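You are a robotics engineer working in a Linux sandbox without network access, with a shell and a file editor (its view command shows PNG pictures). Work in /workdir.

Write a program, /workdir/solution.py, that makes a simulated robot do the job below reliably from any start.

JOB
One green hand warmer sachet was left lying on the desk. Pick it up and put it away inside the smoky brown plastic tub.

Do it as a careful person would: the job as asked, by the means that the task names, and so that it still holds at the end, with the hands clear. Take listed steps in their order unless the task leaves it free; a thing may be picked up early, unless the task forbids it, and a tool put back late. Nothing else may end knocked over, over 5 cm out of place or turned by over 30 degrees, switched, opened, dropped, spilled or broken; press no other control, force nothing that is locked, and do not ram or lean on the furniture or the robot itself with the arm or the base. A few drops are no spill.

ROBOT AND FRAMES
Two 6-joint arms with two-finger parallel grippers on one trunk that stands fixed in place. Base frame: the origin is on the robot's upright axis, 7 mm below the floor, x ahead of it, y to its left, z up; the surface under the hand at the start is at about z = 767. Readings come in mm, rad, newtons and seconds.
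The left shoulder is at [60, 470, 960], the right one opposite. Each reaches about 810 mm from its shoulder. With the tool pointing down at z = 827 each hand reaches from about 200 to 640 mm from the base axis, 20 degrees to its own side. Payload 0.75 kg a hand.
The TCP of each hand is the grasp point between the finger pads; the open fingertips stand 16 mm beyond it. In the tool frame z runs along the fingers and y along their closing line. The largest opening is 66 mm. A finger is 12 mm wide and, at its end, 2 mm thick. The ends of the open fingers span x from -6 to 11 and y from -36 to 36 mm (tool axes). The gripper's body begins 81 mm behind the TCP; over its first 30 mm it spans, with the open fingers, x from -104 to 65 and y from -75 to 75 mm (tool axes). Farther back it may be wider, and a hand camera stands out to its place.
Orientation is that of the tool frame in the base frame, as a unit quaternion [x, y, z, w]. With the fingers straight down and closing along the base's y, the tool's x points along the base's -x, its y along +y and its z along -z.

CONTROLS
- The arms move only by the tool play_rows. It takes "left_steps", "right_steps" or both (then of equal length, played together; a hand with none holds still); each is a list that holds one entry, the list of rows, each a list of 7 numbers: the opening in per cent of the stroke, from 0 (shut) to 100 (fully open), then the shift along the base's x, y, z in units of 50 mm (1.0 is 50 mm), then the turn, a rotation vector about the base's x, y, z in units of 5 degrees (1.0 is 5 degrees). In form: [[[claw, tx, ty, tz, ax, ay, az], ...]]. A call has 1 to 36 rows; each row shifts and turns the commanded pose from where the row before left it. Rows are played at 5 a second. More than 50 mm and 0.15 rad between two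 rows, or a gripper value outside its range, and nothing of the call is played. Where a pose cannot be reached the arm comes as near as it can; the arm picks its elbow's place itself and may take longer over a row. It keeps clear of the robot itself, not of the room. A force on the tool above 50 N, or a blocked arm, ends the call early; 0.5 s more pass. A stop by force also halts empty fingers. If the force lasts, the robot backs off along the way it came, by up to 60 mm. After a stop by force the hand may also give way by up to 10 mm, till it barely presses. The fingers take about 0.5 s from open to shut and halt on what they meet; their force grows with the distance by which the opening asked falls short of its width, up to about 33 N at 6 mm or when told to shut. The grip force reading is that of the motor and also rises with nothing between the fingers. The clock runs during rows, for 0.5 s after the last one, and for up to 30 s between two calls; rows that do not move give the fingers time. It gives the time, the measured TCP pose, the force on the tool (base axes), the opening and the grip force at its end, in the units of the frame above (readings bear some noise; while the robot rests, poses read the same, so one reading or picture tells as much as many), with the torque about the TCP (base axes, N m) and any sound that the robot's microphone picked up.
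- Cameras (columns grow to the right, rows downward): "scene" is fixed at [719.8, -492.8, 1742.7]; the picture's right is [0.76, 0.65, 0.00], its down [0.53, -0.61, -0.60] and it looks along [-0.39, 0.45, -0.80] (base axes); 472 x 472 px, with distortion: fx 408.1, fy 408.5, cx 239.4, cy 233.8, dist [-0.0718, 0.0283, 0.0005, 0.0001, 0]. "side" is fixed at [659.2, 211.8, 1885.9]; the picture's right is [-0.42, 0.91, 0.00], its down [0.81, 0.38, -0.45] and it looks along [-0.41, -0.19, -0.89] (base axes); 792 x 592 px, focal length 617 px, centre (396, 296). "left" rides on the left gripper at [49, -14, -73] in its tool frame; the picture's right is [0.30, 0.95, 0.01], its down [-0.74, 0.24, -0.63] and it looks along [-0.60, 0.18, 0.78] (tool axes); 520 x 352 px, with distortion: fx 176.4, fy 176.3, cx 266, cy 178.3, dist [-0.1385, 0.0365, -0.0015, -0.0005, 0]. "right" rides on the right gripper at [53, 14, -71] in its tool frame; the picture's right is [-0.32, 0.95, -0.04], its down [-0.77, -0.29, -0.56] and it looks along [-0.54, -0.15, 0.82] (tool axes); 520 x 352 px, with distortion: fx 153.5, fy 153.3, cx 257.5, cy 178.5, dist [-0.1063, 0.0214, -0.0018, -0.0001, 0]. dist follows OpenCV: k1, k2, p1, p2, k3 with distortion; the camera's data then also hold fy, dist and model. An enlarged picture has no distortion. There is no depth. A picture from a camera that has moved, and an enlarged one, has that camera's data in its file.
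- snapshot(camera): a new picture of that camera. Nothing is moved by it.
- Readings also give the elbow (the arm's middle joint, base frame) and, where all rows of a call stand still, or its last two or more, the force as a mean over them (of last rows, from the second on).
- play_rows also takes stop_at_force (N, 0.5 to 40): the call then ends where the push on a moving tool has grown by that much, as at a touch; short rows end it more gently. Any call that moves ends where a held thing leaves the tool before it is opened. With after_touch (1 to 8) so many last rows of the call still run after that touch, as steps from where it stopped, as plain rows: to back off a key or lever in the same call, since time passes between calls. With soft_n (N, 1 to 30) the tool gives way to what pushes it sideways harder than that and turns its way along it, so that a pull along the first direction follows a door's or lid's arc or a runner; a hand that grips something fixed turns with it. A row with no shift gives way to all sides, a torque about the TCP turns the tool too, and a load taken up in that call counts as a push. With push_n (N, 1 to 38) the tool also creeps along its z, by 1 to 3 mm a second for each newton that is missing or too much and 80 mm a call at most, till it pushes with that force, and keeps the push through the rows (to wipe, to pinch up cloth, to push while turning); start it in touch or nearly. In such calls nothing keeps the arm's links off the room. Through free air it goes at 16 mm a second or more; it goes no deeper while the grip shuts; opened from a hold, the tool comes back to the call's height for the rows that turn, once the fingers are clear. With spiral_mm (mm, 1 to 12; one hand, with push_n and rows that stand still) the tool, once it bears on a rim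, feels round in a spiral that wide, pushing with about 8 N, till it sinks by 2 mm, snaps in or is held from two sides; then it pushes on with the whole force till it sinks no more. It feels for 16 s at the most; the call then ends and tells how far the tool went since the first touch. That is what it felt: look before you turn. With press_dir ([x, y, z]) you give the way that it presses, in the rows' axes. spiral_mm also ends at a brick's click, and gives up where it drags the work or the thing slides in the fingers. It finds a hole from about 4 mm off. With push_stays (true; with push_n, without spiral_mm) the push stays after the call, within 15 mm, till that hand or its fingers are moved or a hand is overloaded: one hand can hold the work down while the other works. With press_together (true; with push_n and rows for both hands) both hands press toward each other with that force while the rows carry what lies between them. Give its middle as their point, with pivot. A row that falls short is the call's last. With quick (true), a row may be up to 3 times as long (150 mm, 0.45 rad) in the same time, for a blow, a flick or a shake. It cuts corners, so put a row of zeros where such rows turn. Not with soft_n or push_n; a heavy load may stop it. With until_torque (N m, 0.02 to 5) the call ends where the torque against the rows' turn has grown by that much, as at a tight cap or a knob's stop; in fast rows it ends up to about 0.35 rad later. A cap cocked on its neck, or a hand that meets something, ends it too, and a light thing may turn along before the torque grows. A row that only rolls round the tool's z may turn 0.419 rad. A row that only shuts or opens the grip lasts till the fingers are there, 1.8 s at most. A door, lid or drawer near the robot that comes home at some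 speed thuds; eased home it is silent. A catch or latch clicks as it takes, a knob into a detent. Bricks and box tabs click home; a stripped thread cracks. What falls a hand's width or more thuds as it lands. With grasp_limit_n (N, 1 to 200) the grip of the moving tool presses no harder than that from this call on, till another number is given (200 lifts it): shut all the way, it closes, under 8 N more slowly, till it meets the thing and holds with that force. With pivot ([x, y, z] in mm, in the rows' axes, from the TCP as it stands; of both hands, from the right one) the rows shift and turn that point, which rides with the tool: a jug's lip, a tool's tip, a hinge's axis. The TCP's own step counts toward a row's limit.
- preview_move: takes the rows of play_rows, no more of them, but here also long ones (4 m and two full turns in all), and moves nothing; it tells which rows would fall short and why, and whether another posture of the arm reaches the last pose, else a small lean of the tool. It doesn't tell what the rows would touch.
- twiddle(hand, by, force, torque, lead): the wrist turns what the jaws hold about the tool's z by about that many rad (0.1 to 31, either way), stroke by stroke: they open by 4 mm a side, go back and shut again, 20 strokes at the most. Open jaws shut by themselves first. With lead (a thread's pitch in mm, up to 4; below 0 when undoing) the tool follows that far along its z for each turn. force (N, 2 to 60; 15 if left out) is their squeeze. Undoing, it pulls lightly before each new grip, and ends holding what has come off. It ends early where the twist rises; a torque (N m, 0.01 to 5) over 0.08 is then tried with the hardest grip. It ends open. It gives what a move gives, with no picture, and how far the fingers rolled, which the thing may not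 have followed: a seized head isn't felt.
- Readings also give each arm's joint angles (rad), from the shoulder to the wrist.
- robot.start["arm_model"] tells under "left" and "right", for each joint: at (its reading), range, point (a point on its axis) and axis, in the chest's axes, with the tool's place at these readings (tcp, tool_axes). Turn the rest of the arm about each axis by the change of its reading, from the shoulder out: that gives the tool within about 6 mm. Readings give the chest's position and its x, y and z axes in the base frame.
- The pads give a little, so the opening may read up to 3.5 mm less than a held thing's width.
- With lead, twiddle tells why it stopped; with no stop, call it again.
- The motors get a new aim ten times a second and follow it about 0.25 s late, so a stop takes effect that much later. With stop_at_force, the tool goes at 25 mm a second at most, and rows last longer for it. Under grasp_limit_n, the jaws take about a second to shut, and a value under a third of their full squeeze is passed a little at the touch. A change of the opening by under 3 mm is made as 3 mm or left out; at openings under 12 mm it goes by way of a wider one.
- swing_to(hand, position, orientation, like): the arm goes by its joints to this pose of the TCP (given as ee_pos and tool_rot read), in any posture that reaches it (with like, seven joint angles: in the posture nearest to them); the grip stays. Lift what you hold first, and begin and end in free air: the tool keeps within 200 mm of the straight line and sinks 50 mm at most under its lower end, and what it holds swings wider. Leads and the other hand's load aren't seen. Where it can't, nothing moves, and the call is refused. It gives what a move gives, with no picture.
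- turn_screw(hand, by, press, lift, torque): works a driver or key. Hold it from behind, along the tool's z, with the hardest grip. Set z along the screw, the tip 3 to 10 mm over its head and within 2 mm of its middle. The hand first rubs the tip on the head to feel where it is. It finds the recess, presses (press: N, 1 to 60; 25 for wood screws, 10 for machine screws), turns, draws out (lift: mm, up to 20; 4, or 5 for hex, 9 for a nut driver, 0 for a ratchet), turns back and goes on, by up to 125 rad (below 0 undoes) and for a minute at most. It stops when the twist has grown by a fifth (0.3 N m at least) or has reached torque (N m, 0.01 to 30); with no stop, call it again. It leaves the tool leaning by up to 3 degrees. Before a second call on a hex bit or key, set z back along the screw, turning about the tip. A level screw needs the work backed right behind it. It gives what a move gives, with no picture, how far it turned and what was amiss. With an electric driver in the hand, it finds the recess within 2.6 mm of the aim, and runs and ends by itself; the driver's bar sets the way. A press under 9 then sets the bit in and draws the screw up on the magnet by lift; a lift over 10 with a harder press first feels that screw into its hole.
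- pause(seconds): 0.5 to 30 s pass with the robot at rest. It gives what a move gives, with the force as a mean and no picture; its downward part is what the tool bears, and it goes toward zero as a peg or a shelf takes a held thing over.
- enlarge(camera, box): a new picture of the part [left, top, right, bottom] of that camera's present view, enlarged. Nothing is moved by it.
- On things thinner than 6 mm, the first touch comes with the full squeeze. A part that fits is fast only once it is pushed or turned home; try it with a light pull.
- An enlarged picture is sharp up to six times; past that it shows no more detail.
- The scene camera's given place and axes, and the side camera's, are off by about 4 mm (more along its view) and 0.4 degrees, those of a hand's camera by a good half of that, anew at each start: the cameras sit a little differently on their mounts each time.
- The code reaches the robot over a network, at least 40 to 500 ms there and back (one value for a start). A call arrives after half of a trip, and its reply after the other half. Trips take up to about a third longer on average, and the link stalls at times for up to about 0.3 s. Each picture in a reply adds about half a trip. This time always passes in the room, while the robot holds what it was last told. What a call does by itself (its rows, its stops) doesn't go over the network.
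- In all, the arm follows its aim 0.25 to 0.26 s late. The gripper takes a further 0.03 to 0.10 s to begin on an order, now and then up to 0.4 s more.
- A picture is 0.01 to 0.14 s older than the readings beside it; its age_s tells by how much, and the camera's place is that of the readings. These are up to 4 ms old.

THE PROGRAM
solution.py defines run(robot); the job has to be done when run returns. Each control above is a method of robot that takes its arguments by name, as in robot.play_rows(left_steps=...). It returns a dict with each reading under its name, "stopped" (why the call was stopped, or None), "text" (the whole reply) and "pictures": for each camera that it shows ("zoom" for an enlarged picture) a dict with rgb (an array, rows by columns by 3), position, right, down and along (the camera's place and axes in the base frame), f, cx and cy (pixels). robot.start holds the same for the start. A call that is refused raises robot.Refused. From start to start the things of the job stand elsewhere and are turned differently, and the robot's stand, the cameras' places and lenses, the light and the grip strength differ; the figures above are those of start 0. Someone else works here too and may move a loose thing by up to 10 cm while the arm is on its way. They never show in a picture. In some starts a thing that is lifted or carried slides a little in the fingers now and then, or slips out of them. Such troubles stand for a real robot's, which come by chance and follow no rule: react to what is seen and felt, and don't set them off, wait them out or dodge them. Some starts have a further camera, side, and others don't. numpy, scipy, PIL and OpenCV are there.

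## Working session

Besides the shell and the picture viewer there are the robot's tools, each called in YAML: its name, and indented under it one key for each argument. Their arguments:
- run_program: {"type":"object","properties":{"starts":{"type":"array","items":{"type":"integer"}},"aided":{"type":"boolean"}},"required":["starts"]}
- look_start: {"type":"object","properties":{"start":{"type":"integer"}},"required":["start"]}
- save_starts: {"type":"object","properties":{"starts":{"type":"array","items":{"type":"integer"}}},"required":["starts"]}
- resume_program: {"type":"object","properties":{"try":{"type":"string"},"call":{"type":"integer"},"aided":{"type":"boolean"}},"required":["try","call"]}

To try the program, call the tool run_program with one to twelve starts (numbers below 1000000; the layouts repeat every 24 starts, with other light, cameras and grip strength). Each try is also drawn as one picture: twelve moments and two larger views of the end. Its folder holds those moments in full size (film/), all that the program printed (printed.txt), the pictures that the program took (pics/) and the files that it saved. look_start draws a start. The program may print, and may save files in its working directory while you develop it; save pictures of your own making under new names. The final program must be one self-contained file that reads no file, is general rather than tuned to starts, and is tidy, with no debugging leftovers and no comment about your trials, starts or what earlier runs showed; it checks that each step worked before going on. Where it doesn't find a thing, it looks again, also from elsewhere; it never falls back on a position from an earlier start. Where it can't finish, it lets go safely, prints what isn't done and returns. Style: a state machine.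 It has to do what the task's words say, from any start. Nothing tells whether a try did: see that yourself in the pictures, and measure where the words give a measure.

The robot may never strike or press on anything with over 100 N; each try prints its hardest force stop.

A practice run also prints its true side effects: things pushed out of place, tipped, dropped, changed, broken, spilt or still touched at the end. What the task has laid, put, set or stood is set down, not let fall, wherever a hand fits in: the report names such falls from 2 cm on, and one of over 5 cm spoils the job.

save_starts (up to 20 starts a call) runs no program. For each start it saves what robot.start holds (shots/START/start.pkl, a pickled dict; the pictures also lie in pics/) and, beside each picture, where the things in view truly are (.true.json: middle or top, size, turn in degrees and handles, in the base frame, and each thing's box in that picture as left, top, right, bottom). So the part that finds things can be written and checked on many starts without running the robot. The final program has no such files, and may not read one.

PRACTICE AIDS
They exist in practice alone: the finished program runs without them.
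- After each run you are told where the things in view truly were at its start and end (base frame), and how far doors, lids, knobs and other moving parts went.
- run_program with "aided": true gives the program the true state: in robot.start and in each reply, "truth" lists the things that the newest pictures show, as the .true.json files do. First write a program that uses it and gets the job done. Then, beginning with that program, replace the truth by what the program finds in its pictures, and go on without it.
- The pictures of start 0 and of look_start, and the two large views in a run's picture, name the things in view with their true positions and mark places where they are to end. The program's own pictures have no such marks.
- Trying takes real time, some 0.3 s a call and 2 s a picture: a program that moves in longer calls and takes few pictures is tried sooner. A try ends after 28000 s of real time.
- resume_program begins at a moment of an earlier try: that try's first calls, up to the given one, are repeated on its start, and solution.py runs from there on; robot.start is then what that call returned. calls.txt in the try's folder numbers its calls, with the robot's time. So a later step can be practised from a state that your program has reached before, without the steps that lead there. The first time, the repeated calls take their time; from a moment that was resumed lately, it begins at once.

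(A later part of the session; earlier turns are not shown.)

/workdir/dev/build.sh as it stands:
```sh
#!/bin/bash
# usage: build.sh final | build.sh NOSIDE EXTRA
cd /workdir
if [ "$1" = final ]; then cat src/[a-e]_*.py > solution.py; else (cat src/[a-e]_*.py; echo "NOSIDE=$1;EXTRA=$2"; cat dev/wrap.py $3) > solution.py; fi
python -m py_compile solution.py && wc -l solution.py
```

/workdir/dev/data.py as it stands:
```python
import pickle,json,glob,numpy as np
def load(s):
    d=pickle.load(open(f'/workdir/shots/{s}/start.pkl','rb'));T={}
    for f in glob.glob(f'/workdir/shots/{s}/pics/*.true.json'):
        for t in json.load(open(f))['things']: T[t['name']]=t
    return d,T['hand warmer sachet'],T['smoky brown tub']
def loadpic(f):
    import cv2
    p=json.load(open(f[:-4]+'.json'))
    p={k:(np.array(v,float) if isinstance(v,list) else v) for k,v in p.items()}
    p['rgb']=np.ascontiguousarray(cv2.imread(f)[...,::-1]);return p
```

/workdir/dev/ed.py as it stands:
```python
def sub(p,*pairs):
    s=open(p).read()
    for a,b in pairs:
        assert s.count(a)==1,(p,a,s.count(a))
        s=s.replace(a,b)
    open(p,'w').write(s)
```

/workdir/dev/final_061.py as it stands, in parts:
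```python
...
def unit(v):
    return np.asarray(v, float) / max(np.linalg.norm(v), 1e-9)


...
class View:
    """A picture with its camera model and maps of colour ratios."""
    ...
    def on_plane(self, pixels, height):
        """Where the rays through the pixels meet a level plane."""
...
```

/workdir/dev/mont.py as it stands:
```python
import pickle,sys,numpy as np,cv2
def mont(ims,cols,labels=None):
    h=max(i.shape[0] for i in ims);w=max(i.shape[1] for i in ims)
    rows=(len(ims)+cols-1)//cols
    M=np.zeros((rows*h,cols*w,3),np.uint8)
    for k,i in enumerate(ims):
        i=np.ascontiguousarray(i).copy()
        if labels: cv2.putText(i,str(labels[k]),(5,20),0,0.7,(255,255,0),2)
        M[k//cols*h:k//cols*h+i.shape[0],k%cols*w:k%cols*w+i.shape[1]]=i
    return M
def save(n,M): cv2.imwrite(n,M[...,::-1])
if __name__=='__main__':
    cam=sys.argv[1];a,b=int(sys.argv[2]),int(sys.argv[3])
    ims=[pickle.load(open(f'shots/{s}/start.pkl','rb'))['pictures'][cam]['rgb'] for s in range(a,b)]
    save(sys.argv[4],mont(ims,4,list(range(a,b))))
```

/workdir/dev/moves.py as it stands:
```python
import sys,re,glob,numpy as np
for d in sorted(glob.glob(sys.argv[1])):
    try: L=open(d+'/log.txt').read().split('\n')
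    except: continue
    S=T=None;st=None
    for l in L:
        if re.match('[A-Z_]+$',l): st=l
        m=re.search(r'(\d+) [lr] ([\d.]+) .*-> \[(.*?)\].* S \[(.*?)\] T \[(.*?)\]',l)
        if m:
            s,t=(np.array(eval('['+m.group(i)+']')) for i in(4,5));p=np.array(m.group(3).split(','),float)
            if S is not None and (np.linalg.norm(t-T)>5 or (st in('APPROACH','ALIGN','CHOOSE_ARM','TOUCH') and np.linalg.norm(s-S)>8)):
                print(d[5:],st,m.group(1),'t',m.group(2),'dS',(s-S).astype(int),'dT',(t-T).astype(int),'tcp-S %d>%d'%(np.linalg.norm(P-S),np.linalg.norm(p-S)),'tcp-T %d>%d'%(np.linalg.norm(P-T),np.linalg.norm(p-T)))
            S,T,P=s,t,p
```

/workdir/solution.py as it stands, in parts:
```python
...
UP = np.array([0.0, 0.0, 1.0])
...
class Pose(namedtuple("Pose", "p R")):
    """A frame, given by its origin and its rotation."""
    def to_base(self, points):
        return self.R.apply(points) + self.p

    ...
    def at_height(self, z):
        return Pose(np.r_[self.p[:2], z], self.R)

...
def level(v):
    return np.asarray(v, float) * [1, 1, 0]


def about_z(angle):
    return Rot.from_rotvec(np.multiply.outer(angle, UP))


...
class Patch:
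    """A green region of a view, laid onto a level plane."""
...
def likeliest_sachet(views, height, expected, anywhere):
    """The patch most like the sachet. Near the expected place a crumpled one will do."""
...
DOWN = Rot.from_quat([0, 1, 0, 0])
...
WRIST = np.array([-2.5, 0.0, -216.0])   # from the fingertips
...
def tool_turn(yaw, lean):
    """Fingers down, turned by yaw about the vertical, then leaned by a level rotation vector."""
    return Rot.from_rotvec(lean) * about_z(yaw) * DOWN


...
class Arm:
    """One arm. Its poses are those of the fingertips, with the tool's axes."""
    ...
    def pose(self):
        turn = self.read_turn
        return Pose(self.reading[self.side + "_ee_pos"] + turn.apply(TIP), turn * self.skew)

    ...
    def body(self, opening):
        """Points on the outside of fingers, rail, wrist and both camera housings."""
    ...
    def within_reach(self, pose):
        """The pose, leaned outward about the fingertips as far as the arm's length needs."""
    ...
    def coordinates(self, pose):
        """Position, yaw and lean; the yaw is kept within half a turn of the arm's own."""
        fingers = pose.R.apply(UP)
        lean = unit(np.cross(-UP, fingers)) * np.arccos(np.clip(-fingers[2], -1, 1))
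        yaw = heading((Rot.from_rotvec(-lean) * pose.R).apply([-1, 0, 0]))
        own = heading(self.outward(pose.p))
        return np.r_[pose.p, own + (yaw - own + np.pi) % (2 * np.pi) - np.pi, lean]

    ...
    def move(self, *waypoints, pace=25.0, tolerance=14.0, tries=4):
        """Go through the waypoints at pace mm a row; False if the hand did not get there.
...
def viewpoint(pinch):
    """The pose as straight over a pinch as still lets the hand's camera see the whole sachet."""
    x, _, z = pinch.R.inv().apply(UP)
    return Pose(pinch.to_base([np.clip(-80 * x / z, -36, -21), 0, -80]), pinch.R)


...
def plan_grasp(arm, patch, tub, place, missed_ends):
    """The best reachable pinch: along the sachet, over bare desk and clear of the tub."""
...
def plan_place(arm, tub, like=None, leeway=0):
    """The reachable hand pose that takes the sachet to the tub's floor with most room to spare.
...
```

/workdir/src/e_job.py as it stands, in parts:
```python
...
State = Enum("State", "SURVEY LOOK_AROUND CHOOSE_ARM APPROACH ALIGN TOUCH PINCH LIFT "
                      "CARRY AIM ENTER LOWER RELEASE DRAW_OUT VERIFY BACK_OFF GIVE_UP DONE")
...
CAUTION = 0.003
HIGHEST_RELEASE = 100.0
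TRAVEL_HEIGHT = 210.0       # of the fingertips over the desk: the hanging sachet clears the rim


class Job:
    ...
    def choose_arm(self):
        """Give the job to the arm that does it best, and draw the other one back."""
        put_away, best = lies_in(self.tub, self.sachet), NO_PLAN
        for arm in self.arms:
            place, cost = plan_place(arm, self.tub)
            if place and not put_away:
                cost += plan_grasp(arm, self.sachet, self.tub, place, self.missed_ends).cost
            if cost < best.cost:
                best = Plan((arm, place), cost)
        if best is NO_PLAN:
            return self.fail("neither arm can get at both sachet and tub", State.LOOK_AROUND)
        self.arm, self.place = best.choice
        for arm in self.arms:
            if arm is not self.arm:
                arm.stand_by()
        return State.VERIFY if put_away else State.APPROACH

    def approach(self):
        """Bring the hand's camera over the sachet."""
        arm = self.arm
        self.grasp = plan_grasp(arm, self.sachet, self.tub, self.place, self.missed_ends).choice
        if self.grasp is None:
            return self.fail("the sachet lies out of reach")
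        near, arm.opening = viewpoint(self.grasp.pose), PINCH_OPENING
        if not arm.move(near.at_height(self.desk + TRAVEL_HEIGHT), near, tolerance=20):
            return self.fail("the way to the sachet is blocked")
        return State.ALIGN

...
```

View /workdir/dev/s487.png

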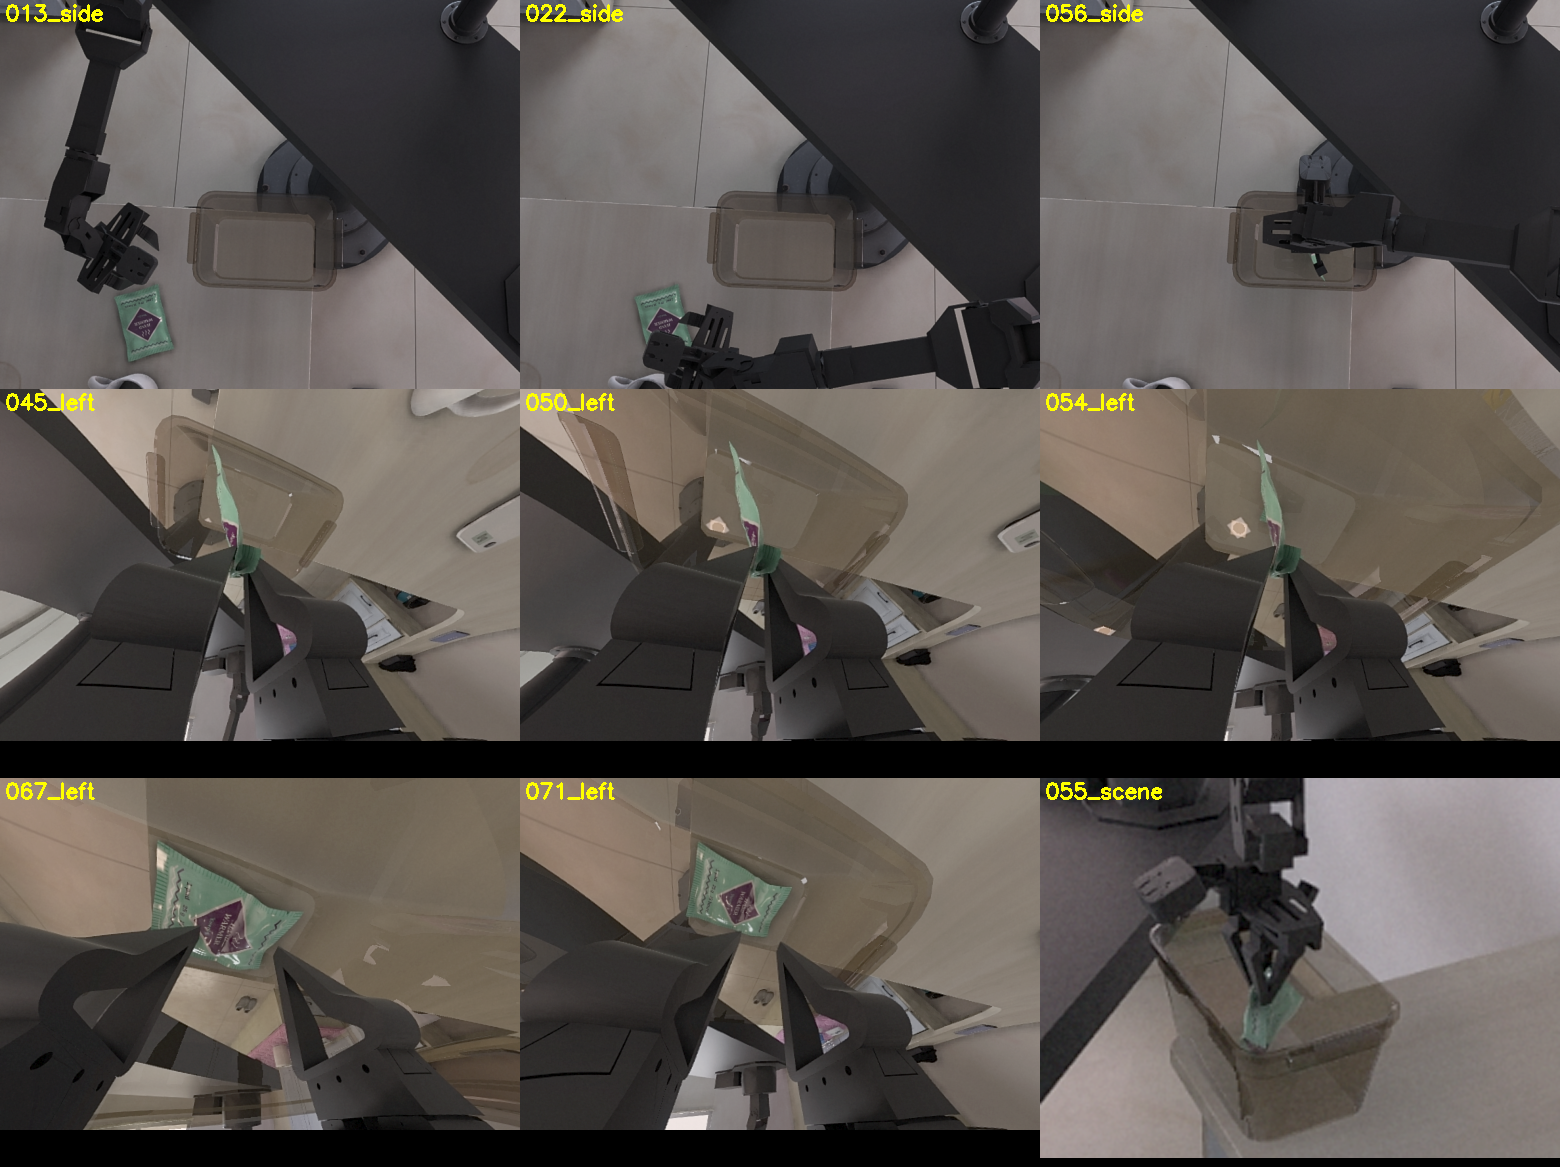

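```bash
cd /workdir && ls shots | wc -l; ls shots/7 shots/7/pics; python - <<'E'
import glob,json,collections
C=collections.defaultdict(set)
for f in glob.glob('shots/*/pics/*.true.json')+glob.glob('shots/*/*.true.json'):
    s=int(f.split('/')[1])%24;t=json.load(open(f));t=t if isinstance(t,list) else t.get('things',t)
    for x in t: C[x['name']].add(s)
for k,v in C.items(): print(k,sorted(v))
E
python dev/moves.py 'runs/0[3-6]*' | tail -30; sed -n '/^ENTER/,/^DRAW/p' runs/048_start417/log.txt | cut -c1-170
```

```text
40
shots/7:
pics
start.pkl

shots/7/pics:
000_left.json
000_left.png
000_left.true.json
000_right.json
000_right.png
000_right.true.json
000_scene.json
000_scene.png
000_scene.true.json
000_side.json
000_side.png
000_side.true.json
hand warmer sachet [0, 1, 2, 3, 4, 5, 6, 7, 8, 9, 10, 11, 12, 13, 14, 15, 16, 17, 18, 19, 20, 21, 22, 23]
smoky brown tub [0, 1, 2, 3, 4, 5, 6, 7, 8, 9, 10, 11, 12, 13, 14, 15, 16, 17, 18, 19, 20, 21, 22, 23]
lid [2, 12, 17, 21]
mug [12, 21]
047_start399 TOUCH 44 t 79.2 dS [8 3 0] dT [0 0 0] tcp-S 14>21 tcp-T 215>222
047_start399 TOUCH 45 t 81.4 dS [-10  -6  39] dT [0 0 0] tcp-S 16>59 tcp-T 222>212
047_start399 TOUCH 46 t 82.9 dS [15  7 51] dT [0 0 0] tcp-S 20>72 tcp-T 212>225
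047_start399 TOUCH 48 t 85.2 dS [ 3  6 27] dT [0 0 0] tcp-S 19>47 tcp-T 225>233
047_start399 TOUCH 49 t 86.3 dS [ -5   0 -14] dT [0 0 0] tcp-S 21>11 tcp-T 233>226
047_start399 TOUCH 51 t 92.7 dS [ 5 -8  3] dT [0 0 0] tcp-S 22>26 tcp-T 226>233
047_start399 TOUCH 52 t 94.2 dS [ -2   3 -13] dT [0 0 0] tcp-S 21>8 tcp-T 233>226
047_start399 TOUCH 56 t 104.7 dS [-28 -16 -93] dT [0 0 0] tcp-S 21>85 tcp-T 229>213
047_start399 TOUCH 61 t 110.8 dS [ 9 -2  0] dT [0 0 0] tcp-S 20>20 tcp-T 211>211
047_start399 TOUCH 62 t 111.9 dS [ 9 -3  0] dT [0 0 0] tcp-S 22>22 tcp-T 211>211
047_start402 ALIGN 6 t 15.6 dS [39 92  0] dT [0 0 0] tcp-S 110>46 tcp-T 236>209
047_start402 TOUCH 16 t 32.0 dS [ 4 10  1] dT [0 0 0] tcp-S 34>31 tcp-T 160>161
047_start402 TOUCH 67 t 115.2 dS [4 5 5] dT [0 0 0] tcp-S 17>13 tcp-T 209>211
048_start412 ALIGN 8 t 16.8 dS [ 36 -48   0] dT [0 0 0] tcp-S 107>37 tcp-T 232>226
048_start412 DRAW_OUT 55 t 67.3 dS [-3 -9 12] dT [-3 -7  0] tcp-S 28>42 tcp-T 18>7
048_start413 LOWER 39 t 58.2 dS [-11 -11 -42] dT [-14   0   0] tcp-S 43>18 tcp-T 38>21
048_start416 ALIGN 8 t 15.9 dS [26 79  0] dT [0 0 0] tcp-S 112>47 tcp-T 227>176
048_start417 LOWER 42 t 50.4 dS [  9   0 -45] dT [35 16  0] tcp-S 24>32 tcp-T 42>11
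048_start418 ALIGN 7 t 17.1 dS [ 69 -26   0] dT [0 0 0] tcp-S 110>47 tcp-T 233>225
048_start419 ALIGN 8 t 15.7 dS [ 54 -78   0] dT [0 0 0] tcp-S 105>41 tcp-T 236>186
051_start423 ALIGN 8 t 17.5 dS [ 60 -18   0] dT [0 0 0] tcp-S 89>46 tcp-T 258>233
051_start424 LOWER 38 t 53.2 dS [  1   3 -40] dT [6 8 0] tcp-S 30>32 tcp-T 42>38
051_start430 LOWER 38 t 50.6 dS [ -4  -3 -43] dT [-5 -4  0] tcp-S 21>30 tcp-T 35>15
051_start431 DRAW_OUT 45 t 56.2 dS [6 7 6] dT [3 6 0] tcp-S 23>23 tcp-T 35>34
051_start431 RELEASE 51 t 71.6 dS [ 0  5 -3] dT [1 8 0] tcp-S 24>24 tcp-T 30>30
055_start431 DRAW_OUT 4 t 59.1 dS [5 6 4] dT [2 5 0] tcp-S 25>23 tcp-T 32>33
055_start431 RELEASE 10 t 74.3 dS [ 1  5 -5] dT [3 5 0] tcp-S 22>21 tcp-T 27>28
055_start431 DRAW_OUT 18 t 81.5 dS [-1  0 -5] dT [1 5 0] tcp-S 38>37 tcp-T 22>22
060_start466 ALIGN 6 t 14.1 dS [ 45 -27   0] dT [0 0 0] tcp-S 112>40 tcp-T 237>231
060_start475 ALIGN 6 t 17.4 dS [ 48 -37   0] dT [0 0 0] tcp-S 101>42 tcp-T 336>305
ENTER
  SIGHT 35 True 0.29 [ 0.8 -1.1 -0.4] yaw 0.5 skew [0.8 0.6 0. ] abs [399.6 155.4 756.2]
  moved False 0.40/0.31[0 0] 0.55/0.25[0 0] 0.40/0.24[0 0]
    38 l 47.1 [  1.5  -2.  -55.4] -> [402.0, 154.9, 861.1] F [3.3, -3.0, 5.9, 1.508] w 8.4 1.7  S [395.0, 161.0, 838.0] T [401.0, 149.0, 819.0]
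  place [-0. -0. 33.] [-44.1   4.   -0.    0. ] desk 758 tubz 756
  tail [12.2 46.2 22.2 14.2] lowest 40.82540634107329
LOWER
  moved False 0.34/0.30[0 0] 0.58/0.29[0 0]
    42 l 50.4 [ -0.4  -1.6 -55.9] -> [402.1, 151.4, 808.1] F [2.5, -1.8, 9.8, 1.541] w 8.4 1.8  S [404.0, 161.0, 793.0] T [436.0, 165.0, 819.0]
  AT [-0.7 -2.  35.9] over desk 34
  tail [ 18.1  28.1  -6.9 -46.9] lowest 5.82540634107329
RELEASE
    43 l 51.8 [0. 0. 0.] -> [402.3, 150.9, 807.9] F [4.3, -5.5, 9.4, 1.543] w 10.4 2.5  S [405.0, 160.0, 792.0] T [436.0, 165.0, 819.0]
    44 l 53.0 [0. 0. 0.] -> [402.3, 150.6, 807.5] F [4.5, -6.1, 9.9, 1.543] w 19.7 0.4  S [405.0, 158.0, 789.0] T [436.0, 164.0, 819.0]
    45 l 53.9 [0. 0. 0.] -> [401.9, 150.4, 807.4] F [6.2, -6.4, 8.2, 1.543] w 33.9 0.5  S [406.0, 158.0, 788.0] T [436.0, 164.0, 819.0]
    46 l 55.0 [0. 0. 0.] -> [401.9, 150.3, 807.4] F [3.5, -4.2, 9.5, 1.543] w 45.8 0.1  S [404.0, 154.0, 770.0] T [435.0, 164.0, 819.0]
    47 l 56.1 [0. 0. 0.] -> [401.3, 150.3, 807.1] F [5.6, -6.3, 8.7, 1.545] w 60.0 0.1  S [404.0, 154.0, 770.0] T [435.0, 164.0, 819.0]
DRAW_OUT
```

```bash
cd /workdir && python - <<'E'
import sys,glob,os,re,json; sys.path.insert(0,'/workdir/dev')
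from mont import *
ims=[];names=[]
for d in sorted(glob.glob('runs/06[12]_*')):
    im=cv2.imread(d+'/pics/000_left.png')[...,::-1]
    ims.append(cv2.resize(im,None,fx=.5,fy=.5,interpolation=cv2.INTER_AREA));names.append(str(int(d[-3:])%24))
save('dev/lefts.png',mont(ims,6,names))
E
```

```text
(no output)
```

View /workdir/dev/lefts.png

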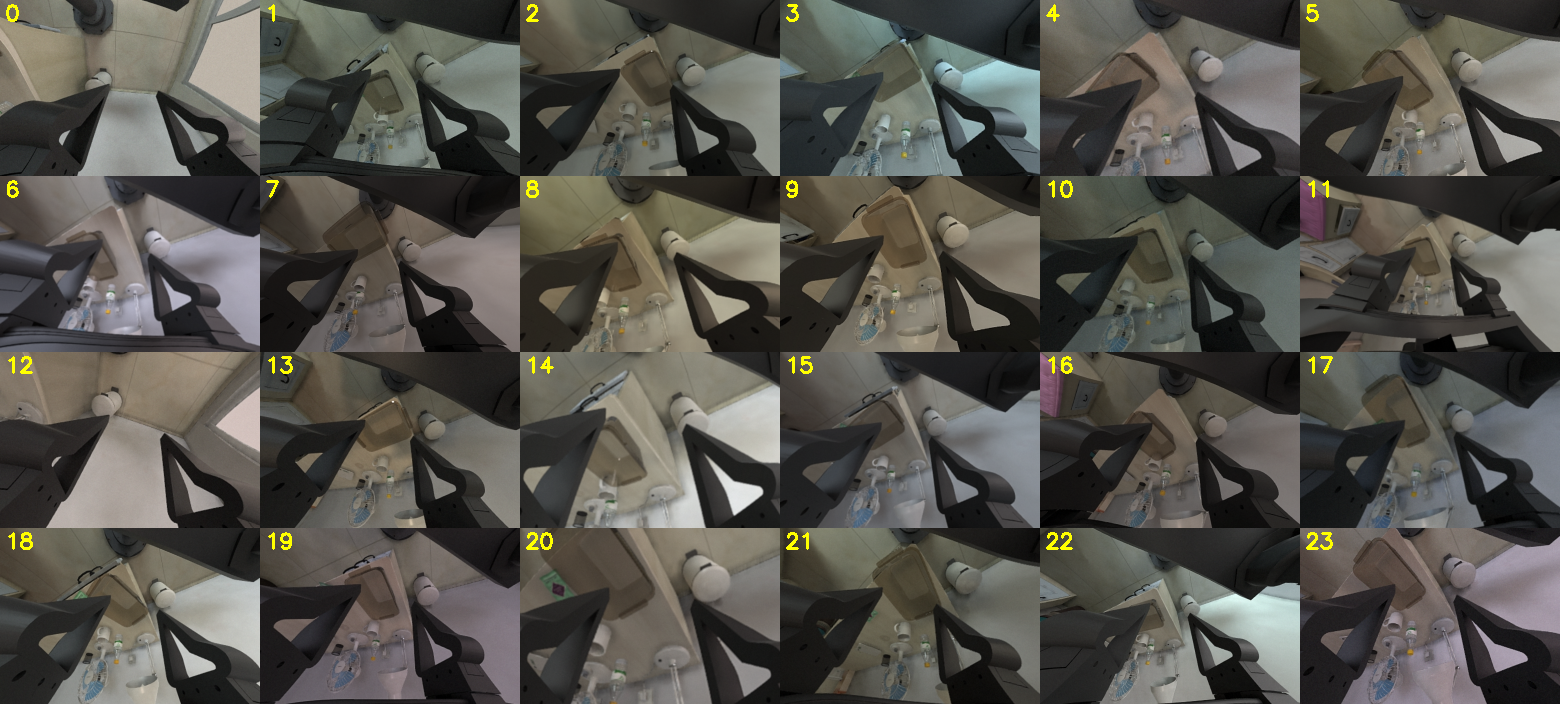

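```bash
cd /workdir && python - <<'E'
import sys,glob,os,re,json; sys.path.insert(0,'/workdir/dev')
from mont import *
ims=[];names=[]
for s in (415,439,463,487,417,441,489,497):
    d=sorted(glob.glob(f'runs/*_start{s}'))[0]
    im=np.ascontiguousarray(cv2.imread(d+'/pics/000_scene.png')[...,::-1])
    for k in range(0,472,50):
        im[k,::4]=(255,0,0);im[::4,k]=(255,0,0)
    ims.append(im);names.append(str(s));print(s,json.load(open(d+'/pics/000_scene.json'))['position'],im.shape)
save('dev/lamps.png',mont(ims,4,names))
E
```

```text
415 [889.8, -294.4, 1471.8] (472, 472, 3)
439 [889.8, -525.0, 1829.0] (472, 472, 3)
463 [842.4, -268.3, 1531.9] (472, 472, 3)
487 [570.8, -644.8, 1359.9] (472, 472, 3)
417 [-18.8, -809.8, 1606.5] (472, 472, 3)
441 [765.0, -444.3, 1482.9] (472, 472, 3)
489 [188.0, -914.1, 1581.8] (472, 472, 3)
497 [958.5, 40.6, 1458.3] (472, 472, 3)
```

View /workdir/dev/lamps.png

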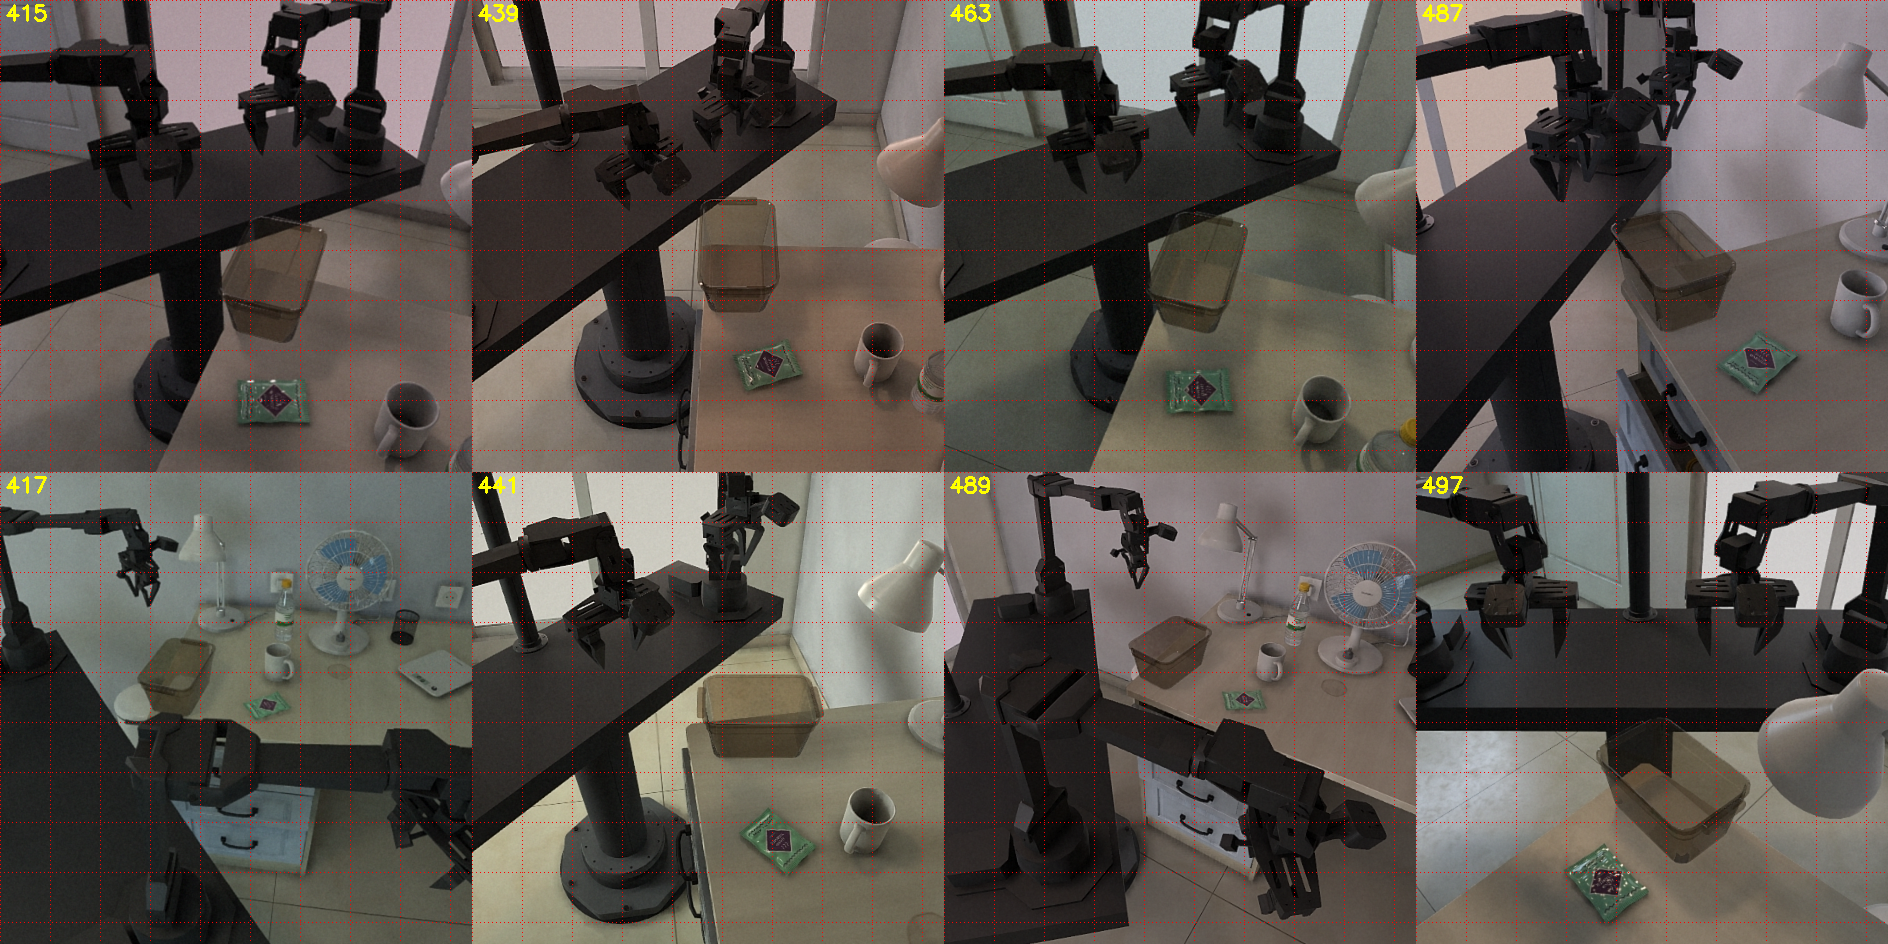

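```bash
cd /workdir && python - <<'E'
import sys,glob,json; sys.path.insert(0,'/workdir/dev')
from final_061 import *
np.set_printoptions(precision=0,suppress=True)
def V(s):
    d=sorted(glob.glob(f'runs/*_start{s}'))[0];p=json.load(open(d+'/pics/000_scene.json'));p['rgb']=cv2.imread(d+'/pics/000_scene.png')[...,::-1];return View(p)
def tri(*obs):
    A=np.zeros((3,3));b=np.zeros(3)
    for s,u,v in obs:
        w=V(s);r=unit(w.on_plane([[u,v]],760)[0]-w.eye);M=np.eye(3)-np.outer(r,r);A+=M;b+=M@w.eye
    return np.linalg.solve(A,b)
print('L9 shade top',tri((417,203,516-472),(441,928-472,544-472),(489,1227-944,506-472)))
print('L9 shade mouth',tri((417,202,555-472),(441,896-472,606-472),(489,1222-944,543-472)))
print('L9 mug top',tri((417,278,649-472),(441,870-472,806-472),(489,1271-944,649-472)))
print('L9 bottle top',tri((417,286,582-472),(489,1305-944,586-472)))
print('L9 fan hub',tri((417,349,580-472),(489,1366-944,594-472)))
print('L7 shade mouth',tri((439,918-472,176),(487,1833-1416,109),(463,1405-944,215)))
E
grep -h -A0 "cho L" runs/*/printed.txt | wc -l; grep -l "cho L" runs/*/printed.txt | sed -E 's/.*start([0-9]+).*/\1/' | awk '{print $1%24}' | sort -n | uniq -c | tr '\n' ';'; grep -l "cho " runs/*/printed.txt | wc -l; cat dev/planall.py | head -40
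```

```text
L9 shade top [ 593.  315. 1202.]
L9 shade mouth [ 577.  297. 1097.]
L9 mug top [689.  74. 854.]
L9 bottle top [843. 238. 967.]
L9 fan hub [ 932.   53. 1025.]
L7 shade mouth [ 592.  232. 1106.]
19
      5 9;      1 10;      4 20;98
import sys,time; sys.path.insert(0,'dev')
from data import *
exec(''.join(open(f).read() for f in sorted(glob.glob('src/*.py'))))
np.set_printoptions(precision=0,suppress=True)
class R: pass
if len(sys.argv)>1: exec(sys.argv[1])
for s in range(24):
    d,a,t=load(s);r=R();r.start=d;desk=t['foot_top_z'][0]
    tub=Pose(level(t['centre'])+desk*UP,about_z(np.radians(t['yaw'])))
    p=likeliest_sachet([View(d['pictures']['scene'])],desk+4,None,True);o=[]
    for side in('right','left'):
        arm=Arm(r,side);pl,c=plan_place(arm,tub)
        if pl is None: continue
        g,c2=plan_grasp(arm,p,tub,pl,[])
        if g is None: continue
        an=lambda q:np.degrees([arm.roll(q),np.linalg.norm(arm.coordinates(q)[4:])]).round().astype(int)
        o+=['|',side[0],'%.0f'%(c+c2),'g',an(g.pose),'p',tub.to_local(pl.p).round().astype(int),an(pl)]
    print(s,*o)
```

```bash
cd /workdir && python dev/planall.py
```

```text
0 | r -44 g [-111   15] p [ 0  6 33] [-109    4]
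1 | r 19 g [162  20] p [-18   0  59] [160  30]
2 | r -14 g [-39  20] p [-24   6  33] [-109   28]
3 | r -45 g [-80  15] p [ 0  0 33] [-30   0]
4 | r -38 g [69 20] p [ 0  6 33] [0 0]
5 | r -39 g [-22  15] p [ 0  6 33] [-99   4]
6 | r -40 g [-51  15] p [ 0 -6 33] [-99   8]
7 | r -7 g [70 35] p [ 0  6 33] [160   4]
8 | r -30 g [-111   15] p [ 6 -6 33] [-109   12]
9 | r 37 g [39 35] p [ 36 -12  62] [158  24] | l -7 g [-18  40] p [ 0  6 33] [0 0]
10 | r -19 g [-29  15] p [-30   6  33] [-99  28]
11 | r -24 g [-100   15] p [18  0 33] [-109   24]
12 | r -43 g [-33  15] p [ 0  0 33] [60  0]
13 | r -42 g [51 15] p [ 0 -6 33] [-10   0]
14 | r 6 g [161  15] p [30  0 57] [160  20]
15 | r -30 g [-49   5] p [ 6 -6 33] [-21  11]
16 | r -12 g [ 2 30] p [ 30 -12  33] [-79  28]
17 | r -32 g [-111   25] p [ 6  0 33] [-110   12]
18 | r -40 g [-80  15] p [-24  12  33] [-89  20]
19 | r -28 g [-109   15] p [-18   0  33] [-90  20]
20 | r 4 g [-111   25] p [-30  12  39] [-108   32] | l 13 g [ 8 30] p [ 0  0 33] [20  0]
21 | r -31 g [-149   25] p [18 -6 33] [-109   20] | l 163 g [ 0 50] p [ 0  0 33] [20  0]
22 | r 15 g [40 35] p [ 0 -6 33] [160  16]
23 | r -3 g [-49  35] p [24  0 33] [-90  24]
```

```bash
cd /workdir && cmp solution.py dev/final_061.py && cat src/[a-e]_*.py | cmp - solution.py && echo in-sync; ls runs | tail -1; cat > dev/lampway.py <<'E'
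import sys,time; sys.path.insert(0,'dev')
from data import *
exec(''.join(open(f).read() for f in sorted(glob.glob('src/*.py'))))
np.set_printoptions(precision=0,suppress=True)
class R: pass
def clear(arm,shade,*way):
    m=[arm.coordinates(p) for p in way];best=1e9
    for a,b in zip(m,m[1:]):
        for c in np.linspace(a,b,40):
            p=arm.within_reach(Pose(c[:3],tool_turn(c[3],c[4:])));w=p.to_base(WRIST)
            pts=p.to_base(arm.body(60))-shade
            r=np.interp(pts[:,2],[-25,10,70,110],[75,75,30,25]);dz=np.maximum(np.maximum(-30-pts[:,2],pts[:,2]-110),0)
            dr=np.linalg.norm(pts[:,:2],axis=1)-r
            best=min(best,np.where(dz>0,np.hypot(dr.clip(0),dz),dr).min())
    return best
for s,shade in((7,[592,232,1106]),(9,[577,297,1097])):
    d,a,t=load(s);r=R();r.start=d;desk=t['foot_top_z'][0]
    tub=Pose(level(t['centre'])+desk*UP,about_z(np.radians(t['yaw'])))
    p0=likeliest_sachet([View(d['pictures']['scene'])],desk+4,None,True)
    arms=[Arm(r,x) for x in('right','left')];pls=[plan_place(a,tub) for a in arms]
    for dx in((0,0),(45,75),(0,80),(70,30),(80,-30)):
        p=Patch(p0.view,p0.outline+dx,desk+4);o=[]
        for arm,(pl,c) in zip(arms,pls):
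            if pl is None: continue
            g,c2=plan_grasp(arm,p,tub,pl,[])
            if g is None: continue
            rest=Pose(arm.shoulder+[220,0,170],DOWN);near=viewpoint(g.pose);hi=near.at_height(desk+210);ov=pl.at_height(desk+210)
            past=np.linalg.norm(level(p.centre-arm.shoulder))-np.linalg.norm(level(tub.p-arm.shoulder))
            o+=['|',arm.side[0],'cost %.0f past %.0f direct %.0f via %.0f carry %.0f'%(c+c2,past,clear(arm,shade,rest,hi,near),clear(arm,shade,rest,ov,hi,near),clear(arm,shade,g.pose,g.pose.at_height(desk+210),ov))]
        print(s,dx,*o)
E
python dev/lampway.py
```

```text
in-sync
062_start503
7 (0, 0) | r cost -7 past 38 direct 221 via 164 carry 162
7 (45, 75) | r cost 47 past 121 direct 178 via 147 carry 137 | l cost -17 past 179 direct -59 via -16 carry -9
7 (0, 80) | r cost 112 past 93 direct 199 via 152 carry 144 | l cost 43 past 142 direct -65 via -65 carry -30
7 (70, 30) | r cost -2 past 111 direct 168 via 144 carry 139 | l cost 56 past 227 direct -49 via -17 carry 2
7 (80, -30) | r cost -25 past 83 direct 209 via 182 carry 170
9 (0, 0) | r cost 37 past -27 direct 251 via 170 carry 167 | l cost -7 past 255 direct 25 via 63 carry 77
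9 (45, 75) | r cost 114 past 56 direct 199 via 156 carry 142 | l cost 8 past 240 direct -22 via 41 carry 46
9 (0, 80) | r cost 59 past 27 direct 199 via 158 carry 147 | l cost 1 past 202 direct 2 via 59 carry 59
9 (70, 30) | r cost 94 past 46 direct 230 via 159 carry 151 | l cost 70 past 288 direct -12 via 50 carry 55
9 (80, -30) | r cost 63 past 18 direct 275 via 165 carry 161 | l cost 209 past 334 direct 15 via 63 carry 75
```

```bash
cd /workdir && python - <<'E'
import sys; sys.path.insert(0,'dev')
from ed import sub
sub('src/e_job.py',
 ('''HIGHEST_RELEASE = 100.0
''','''HIGHEST_RELEASE = 100.0
CHANGE_OF_ARM = 80.0        # cost of a second arm's sweep over the desk
'''),
 ('''            place, cost = plan_place(arm, self.tub)
            if place and not put_away:
''','''            place, cost = plan_place(arm, self.tub)
            if self.visits[State.APPROACH] and arm is not self.arm:
                cost += CHANGE_OF_ARM
            if place and not put_away:
'''),
 ('''        """Bring the hand's camera over the sachet."""
''','''        """Bring the hand's camera over the sachet.

        If that lies well beyond the tub, the way leads over the tub, where nothing else stands.
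        """
'''),
 ('''        if not arm.move(near.at_height(self.desk + TRAVEL_HEIGHT), near, tolerance=20):
''','''        way = [near.at_height(self.desk + TRAVEL_HEIGHT), near]
        hand, tub, sachet = (np.linalg.norm(level(point - arm.shoulder))
                             for point in (arm.pose.p, self.tub.p, self.sachet.centre))
        if hand < tub < sachet - 130:
            way.insert(0, self.place.at_height(self.desk + TRAVEL_HEIGHT))
        if not arm.move(*way, tolerance=20):
'''))
E
dev/build.sh final; awk 'length>100' solution.py; cp solution.py dev/final_063.py; dev/build.sh 0 0
```

```text
1014 solution.py
1076 solution.py
```

run_program:
  starts: [487,513,537,561,585,511,524,548]
  aided: true

```text
start 487: the program ran to its end; ended at 78 s after 58 calls; force stops 0; side effects: none; picture: runs/063_start487/film.png
truly, at the start (base frame, mm): hand warmer sachet middle [542.0, -62.0, 762.0], turned -27.0 degrees; smoky brown tub middle [351.0, 49.0, 820.0], turned 135.0 degrees
truly, at the end (base frame, mm): hand warmer sachet middle [329.0, 65.0, 773.0]; smoky brown tub middle [344.0, 44.0, 820.0], turned 139.0 degrees
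truly, parts that move: side unit top drawer slides from 0 (shut) to 360 (open) mm: 0 at the start, 0 to 0 on the way, 0 at the end; desk fan speed dial turns from 0 (shut) to 120 (open) degrees: 0 at the start, 0 to 0 on the way, 0 at the end; side unit middle drawer slides from 0 (shut) to 360 (open) mm: 58.6 at the start, 58.6 to 58.6 on the way, 58.6 at the end; desk fan vanes turns from 0 (shut) to 180 (open) degrees: 0 at the start, 0 to 0 on the way, 0 at the end
Done: the sachet lies in the tub.
sur cho R app ali tou pin lif car aim ent low 27 rel dra 0.00 0.00 ver

start 513: the program ran to its end; ended at 70 s after 60 calls; force stops 0; side effects: none; picture: runs/063_start513/film.png
truly, at the start (base frame, mm): hand warmer sachet middle [579.0, -36.0, 761.0], turned -98.0 degrees; smoky brown tub middle [401.0, 149.0, 819.0], turned -141.0 degrees
truly, at the end (base frame, mm): hand warmer sachet middle [397.0, 161.0, 771.0]; smoky brown tub middle [401.0, 149.0, 819.0], turned -141.0 degrees
truly, parts that move: side unit top drawer slides from 0 (shut) to 360 (open) mm: 44 at the start, 44 to 44 on the way, 44 at the end; desk fan speed dial turns from 0 (shut) to 120 (open) degrees: 0 at the start, 0 to 0 on the way, 0 at the end; side unit middle drawer slides from 0 (shut) to 360 (open) mm: 29.8 at the start, 29.8 to 29.8 on the way, 29.8 at the end; desk fan vanes turns from 0 (shut) to 180 (open) degrees: 0 at the start, 0 to 0 on the way, 0 at the end; desk lamp switch slides from 0 (shut) to 2 (open) mm: -0 at the start, -0 to -0 on the way, -0 at the end
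Done: the sachet lies in the tub.
sur cho L app ali tou pin lif car aim ent low 30 rel dra 0.00 0.00 ver

start 537: the program ran to its end; ended at 72 s after 65 calls; force stops 0; side effects: none; picture: runs/063_start537/film.png
truly, at the start (base frame, mm): hand warmer sachet middle [579.0, -36.0, 761.0], turned -98.0 degrees; smoky brown tub middle [401.0, 149.0, 819.0], turned -141.0 degrees
truly, at the end (base frame, mm): hand warmer sachet middle [405.0, 164.0, 770.0]; smoky brown tub middle [401.0, 149.0, 819.0], turned -141.0 degrees
truly, parts that move: side unit top drawer slides from 0 (shut) to 360 (open) mm: 44 at the start, 44 to 44 on the way, 44 at the end; desk fan speed dial turns from 0 (shut) to 120 (open) degrees: 0 at the start, 0 to 0 on the way, 0 at the end; side unit middle drawer slides from 0 (shut) to 360 (open) mm: 29.8 at the start, 29.8 to 29.8 on the way, 29.8 at the end; desk fan vanes turns from 0 (shut) to 180 (open) degrees: 0 at the start, 0 to 0 on the way, 0 at the end; desk lamp switch slides from 0 (shut) to 2 (open) mm: -0 at the start, -0 to -0 on the way, -0 at the end
Done: the sachet lies in the tub.
sur cho L app ali tou pin lif car aim ent low 30 rel dra 0.01 0.01 ver

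start 561: the program ran to its end; ended at 67 s after 57 calls; force stops 0; side effects: none; picture: runs/063_start561/film.png
truly, at the start (base frame, mm): hand warmer sachet middle [579.0, -36.0, 761.0], turned -98.0 degrees; smoky brown tub middle [401.0, 149.0, 819.0], turned -141.0 degrees
truly, at the end (base frame, mm): hand warmer sachet middle [405.0, 158.0, 768.0]; smoky brown tub middle [401.0, 149.0, 819.0], turned -141.0 degrees
truly, parts that move: side unit top drawer slides from 0 (shut) to 360 (open) mm: 44 at the start, 44 to 44 on the way, 44 at the end; desk fan speed dial turns from 0 (shut) to 120 (open) degrees: 0 at the start, 0 to 0 on the way, 0 at the end; side unit middle drawer slides from 0 (shut) to 360 (open) mm: 29.8 at the start, 29.8 to 29.8 on the way, 29.8 at the end; desk fan vanes turns from 0 (shut) to 180 (open) degrees: 0 at the start, 0 to 0 on the way, 0 at the end; desk lamp switch slides from 0 (shut) to 2 (open) mm: -0 at the start, -0 to -0 on the way, -0 at the end
Done: the sachet lies in the tub.
sur cho L app ali tou pin lif car aim ent low 29 rel dra 0.00 0.00 ver

start 585: the program ran to its end; ended at 65 s after 56 calls; force stops 0; side effects: none; picture: runs/063_start585/film.png
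truly, at the start (base frame, mm): hand warmer sachet middle [579.0, -36.0, 761.0], turned -98.0 degrees; smoky brown tub middle [401.0, 149.0, 819.0], turned -141.0 degrees
truly, at the end (base frame, mm): hand warmer sachet middle [397.0, 150.0, 773.0]; smoky brown tub middle [401.0, 149.0, 819.0], turned -141.0 degrees
truly, parts that move: side unit top drawer slides from 0 (shut) to 360 (open) mm: 44 at the start, 44 to 44 on the way, 44 at the end; desk fan speed dial turns from 0 (shut) to 120 (open) degrees: 0 at the start, 0 to 0 on the way, 0 at the end; side unit middle drawer slides from 0 (shut) to 360 (open) mm: 29.8 at the start, 29.8 to 29.8 on the way, 29.8 at the end; desk fan vanes turns from 0 (shut) to 180 (open) degrees: 0 at the start, 0 to 0 on the way, 0 at the end; desk lamp switch slides from 0 (shut) to 2 (open) mm: -0 at the start, -0 to -0 on the way, -0 at the end
Done: the sachet lies in the tub.
sur cho L app ali tou pin lif car aim ent low 32 rel dra 0.02 0.00 ver

start 511: the program ran to its end; ended at 317 s after 232 calls; force stops 0; side effects: warmer was dropped, not set down; hand warmer sachet was let fall 19 cm into its place; picture: runs/063_start511/film.png
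truly, at the start (base frame, mm): hand warmer sachet middle [542.0, -62.0, 762.0], turned -27.0 degrees; smoky brown tub middle [351.0, 49.0, 820.0], turned 135.0 degrees
truly, at the end (base frame, mm): hand warmer sachet middle [473.0, -61.0, 763.0]; smoky brown tub middle [351.0, 49.0, 820.0], turned 135.0 degrees
truly, parts that move: side unit top drawer slides from 0 (shut) to 360 (open) mm: 0 at the start, 0 to 0 on the way, 0 at the end; desk fan speed dial turns from 0 (shut) to 120 (open) degrees: 0 at the start, 0 to 0 on the way, 0 at the end; side unit middle drawer slides from 0 (shut) to 360 (open) mm: 58.6 at the start, 58.6 to 58.6 on the way, 58.6 at the end; desk fan vanes turns from 0 (shut) to 180 (open) degrees: 0 at the start, 0 to 0 on the way, 0 at the end
Not done: the sachet is not known to be in the tub; the sachet slipped out of the fingers.
sur cho R app ali tou pin lif car ! bac sur cho R app ali tou ali tou ali tou ali tou ali tou ali tou ali tou ali tou ali tou ali tou ali tou ali tou ali tou ali

start 524: the program ran to its end; ended at 78 s after 58 calls; force stops 0; side effects: none; picture: runs/063_start524/film.png
truly, at the start (base frame, mm): hand warmer sachet middle [524.0, -55.0, 769.0], turned -59.0 degrees; smoky brown tub middle [397.0, 123.0, 826.0], turned -135.0 degrees
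truly, at the end (base frame, mm): hand warmer sachet middle [433.0, 169.0, 775.0]; smoky brown tub middle [398.0, 124.0, 826.0], turned -134.0 degrees
truly, parts that move: side unit top drawer slides from 0 (shut) to 360 (open) mm: 0 at the start, 0 to 0 on the way, 0 at the end; side unit middle drawer slides from 0 (shut) to 360 (open) mm: 32.2 at the start, 32.2 to 32.2 on the way, 32.2 at the end
Done: the sachet lies in the tub.
sur cho R app ali tou pin lif car aim ent low 41 rel dra 0.07 0.00 ver

start 548: the program ran to its end; ended at 129 s after 96 calls; force stops 0; side effects: none; picture: runs/063_start548/film.png
truly, at the start (base frame, mm): hand warmer sachet middle [524.0, -55.0, 769.0], turned -59.0 degrees; smoky brown tub middle [397.0, 122.0, 826.0], turned -135.0 degrees
truly, at the end (base frame, mm): hand warmer sachet middle [448.0, 164.0, 799.0]; smoky brown tub middle [398.0, 123.0, 826.0], turned -135.0 degrees
truly, parts that move: side unit top drawer slides from 0 (shut) to 360 (open) mm: 0 at the start, 0 to 0 on the way, 0 at the end; side unit middle drawer slides from 0 (shut) to 360 (open) mm: 32.2 at the start, 32.2 to 32.2 on the way, 32.2 at the end; desk fan speed dial turns from 0 (shut) to 120 (open) degrees: 0 at the start, 0 to 0 on the way, 0 at the end
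Done: the sachet lies in the tub.
sur cho L app ali cho L app ali cho R app ali tou pin lif car aim ent low 33 rel dra 0.34 ! rel dra 0.40 ! rel dra 0.11 0.00 ver
```

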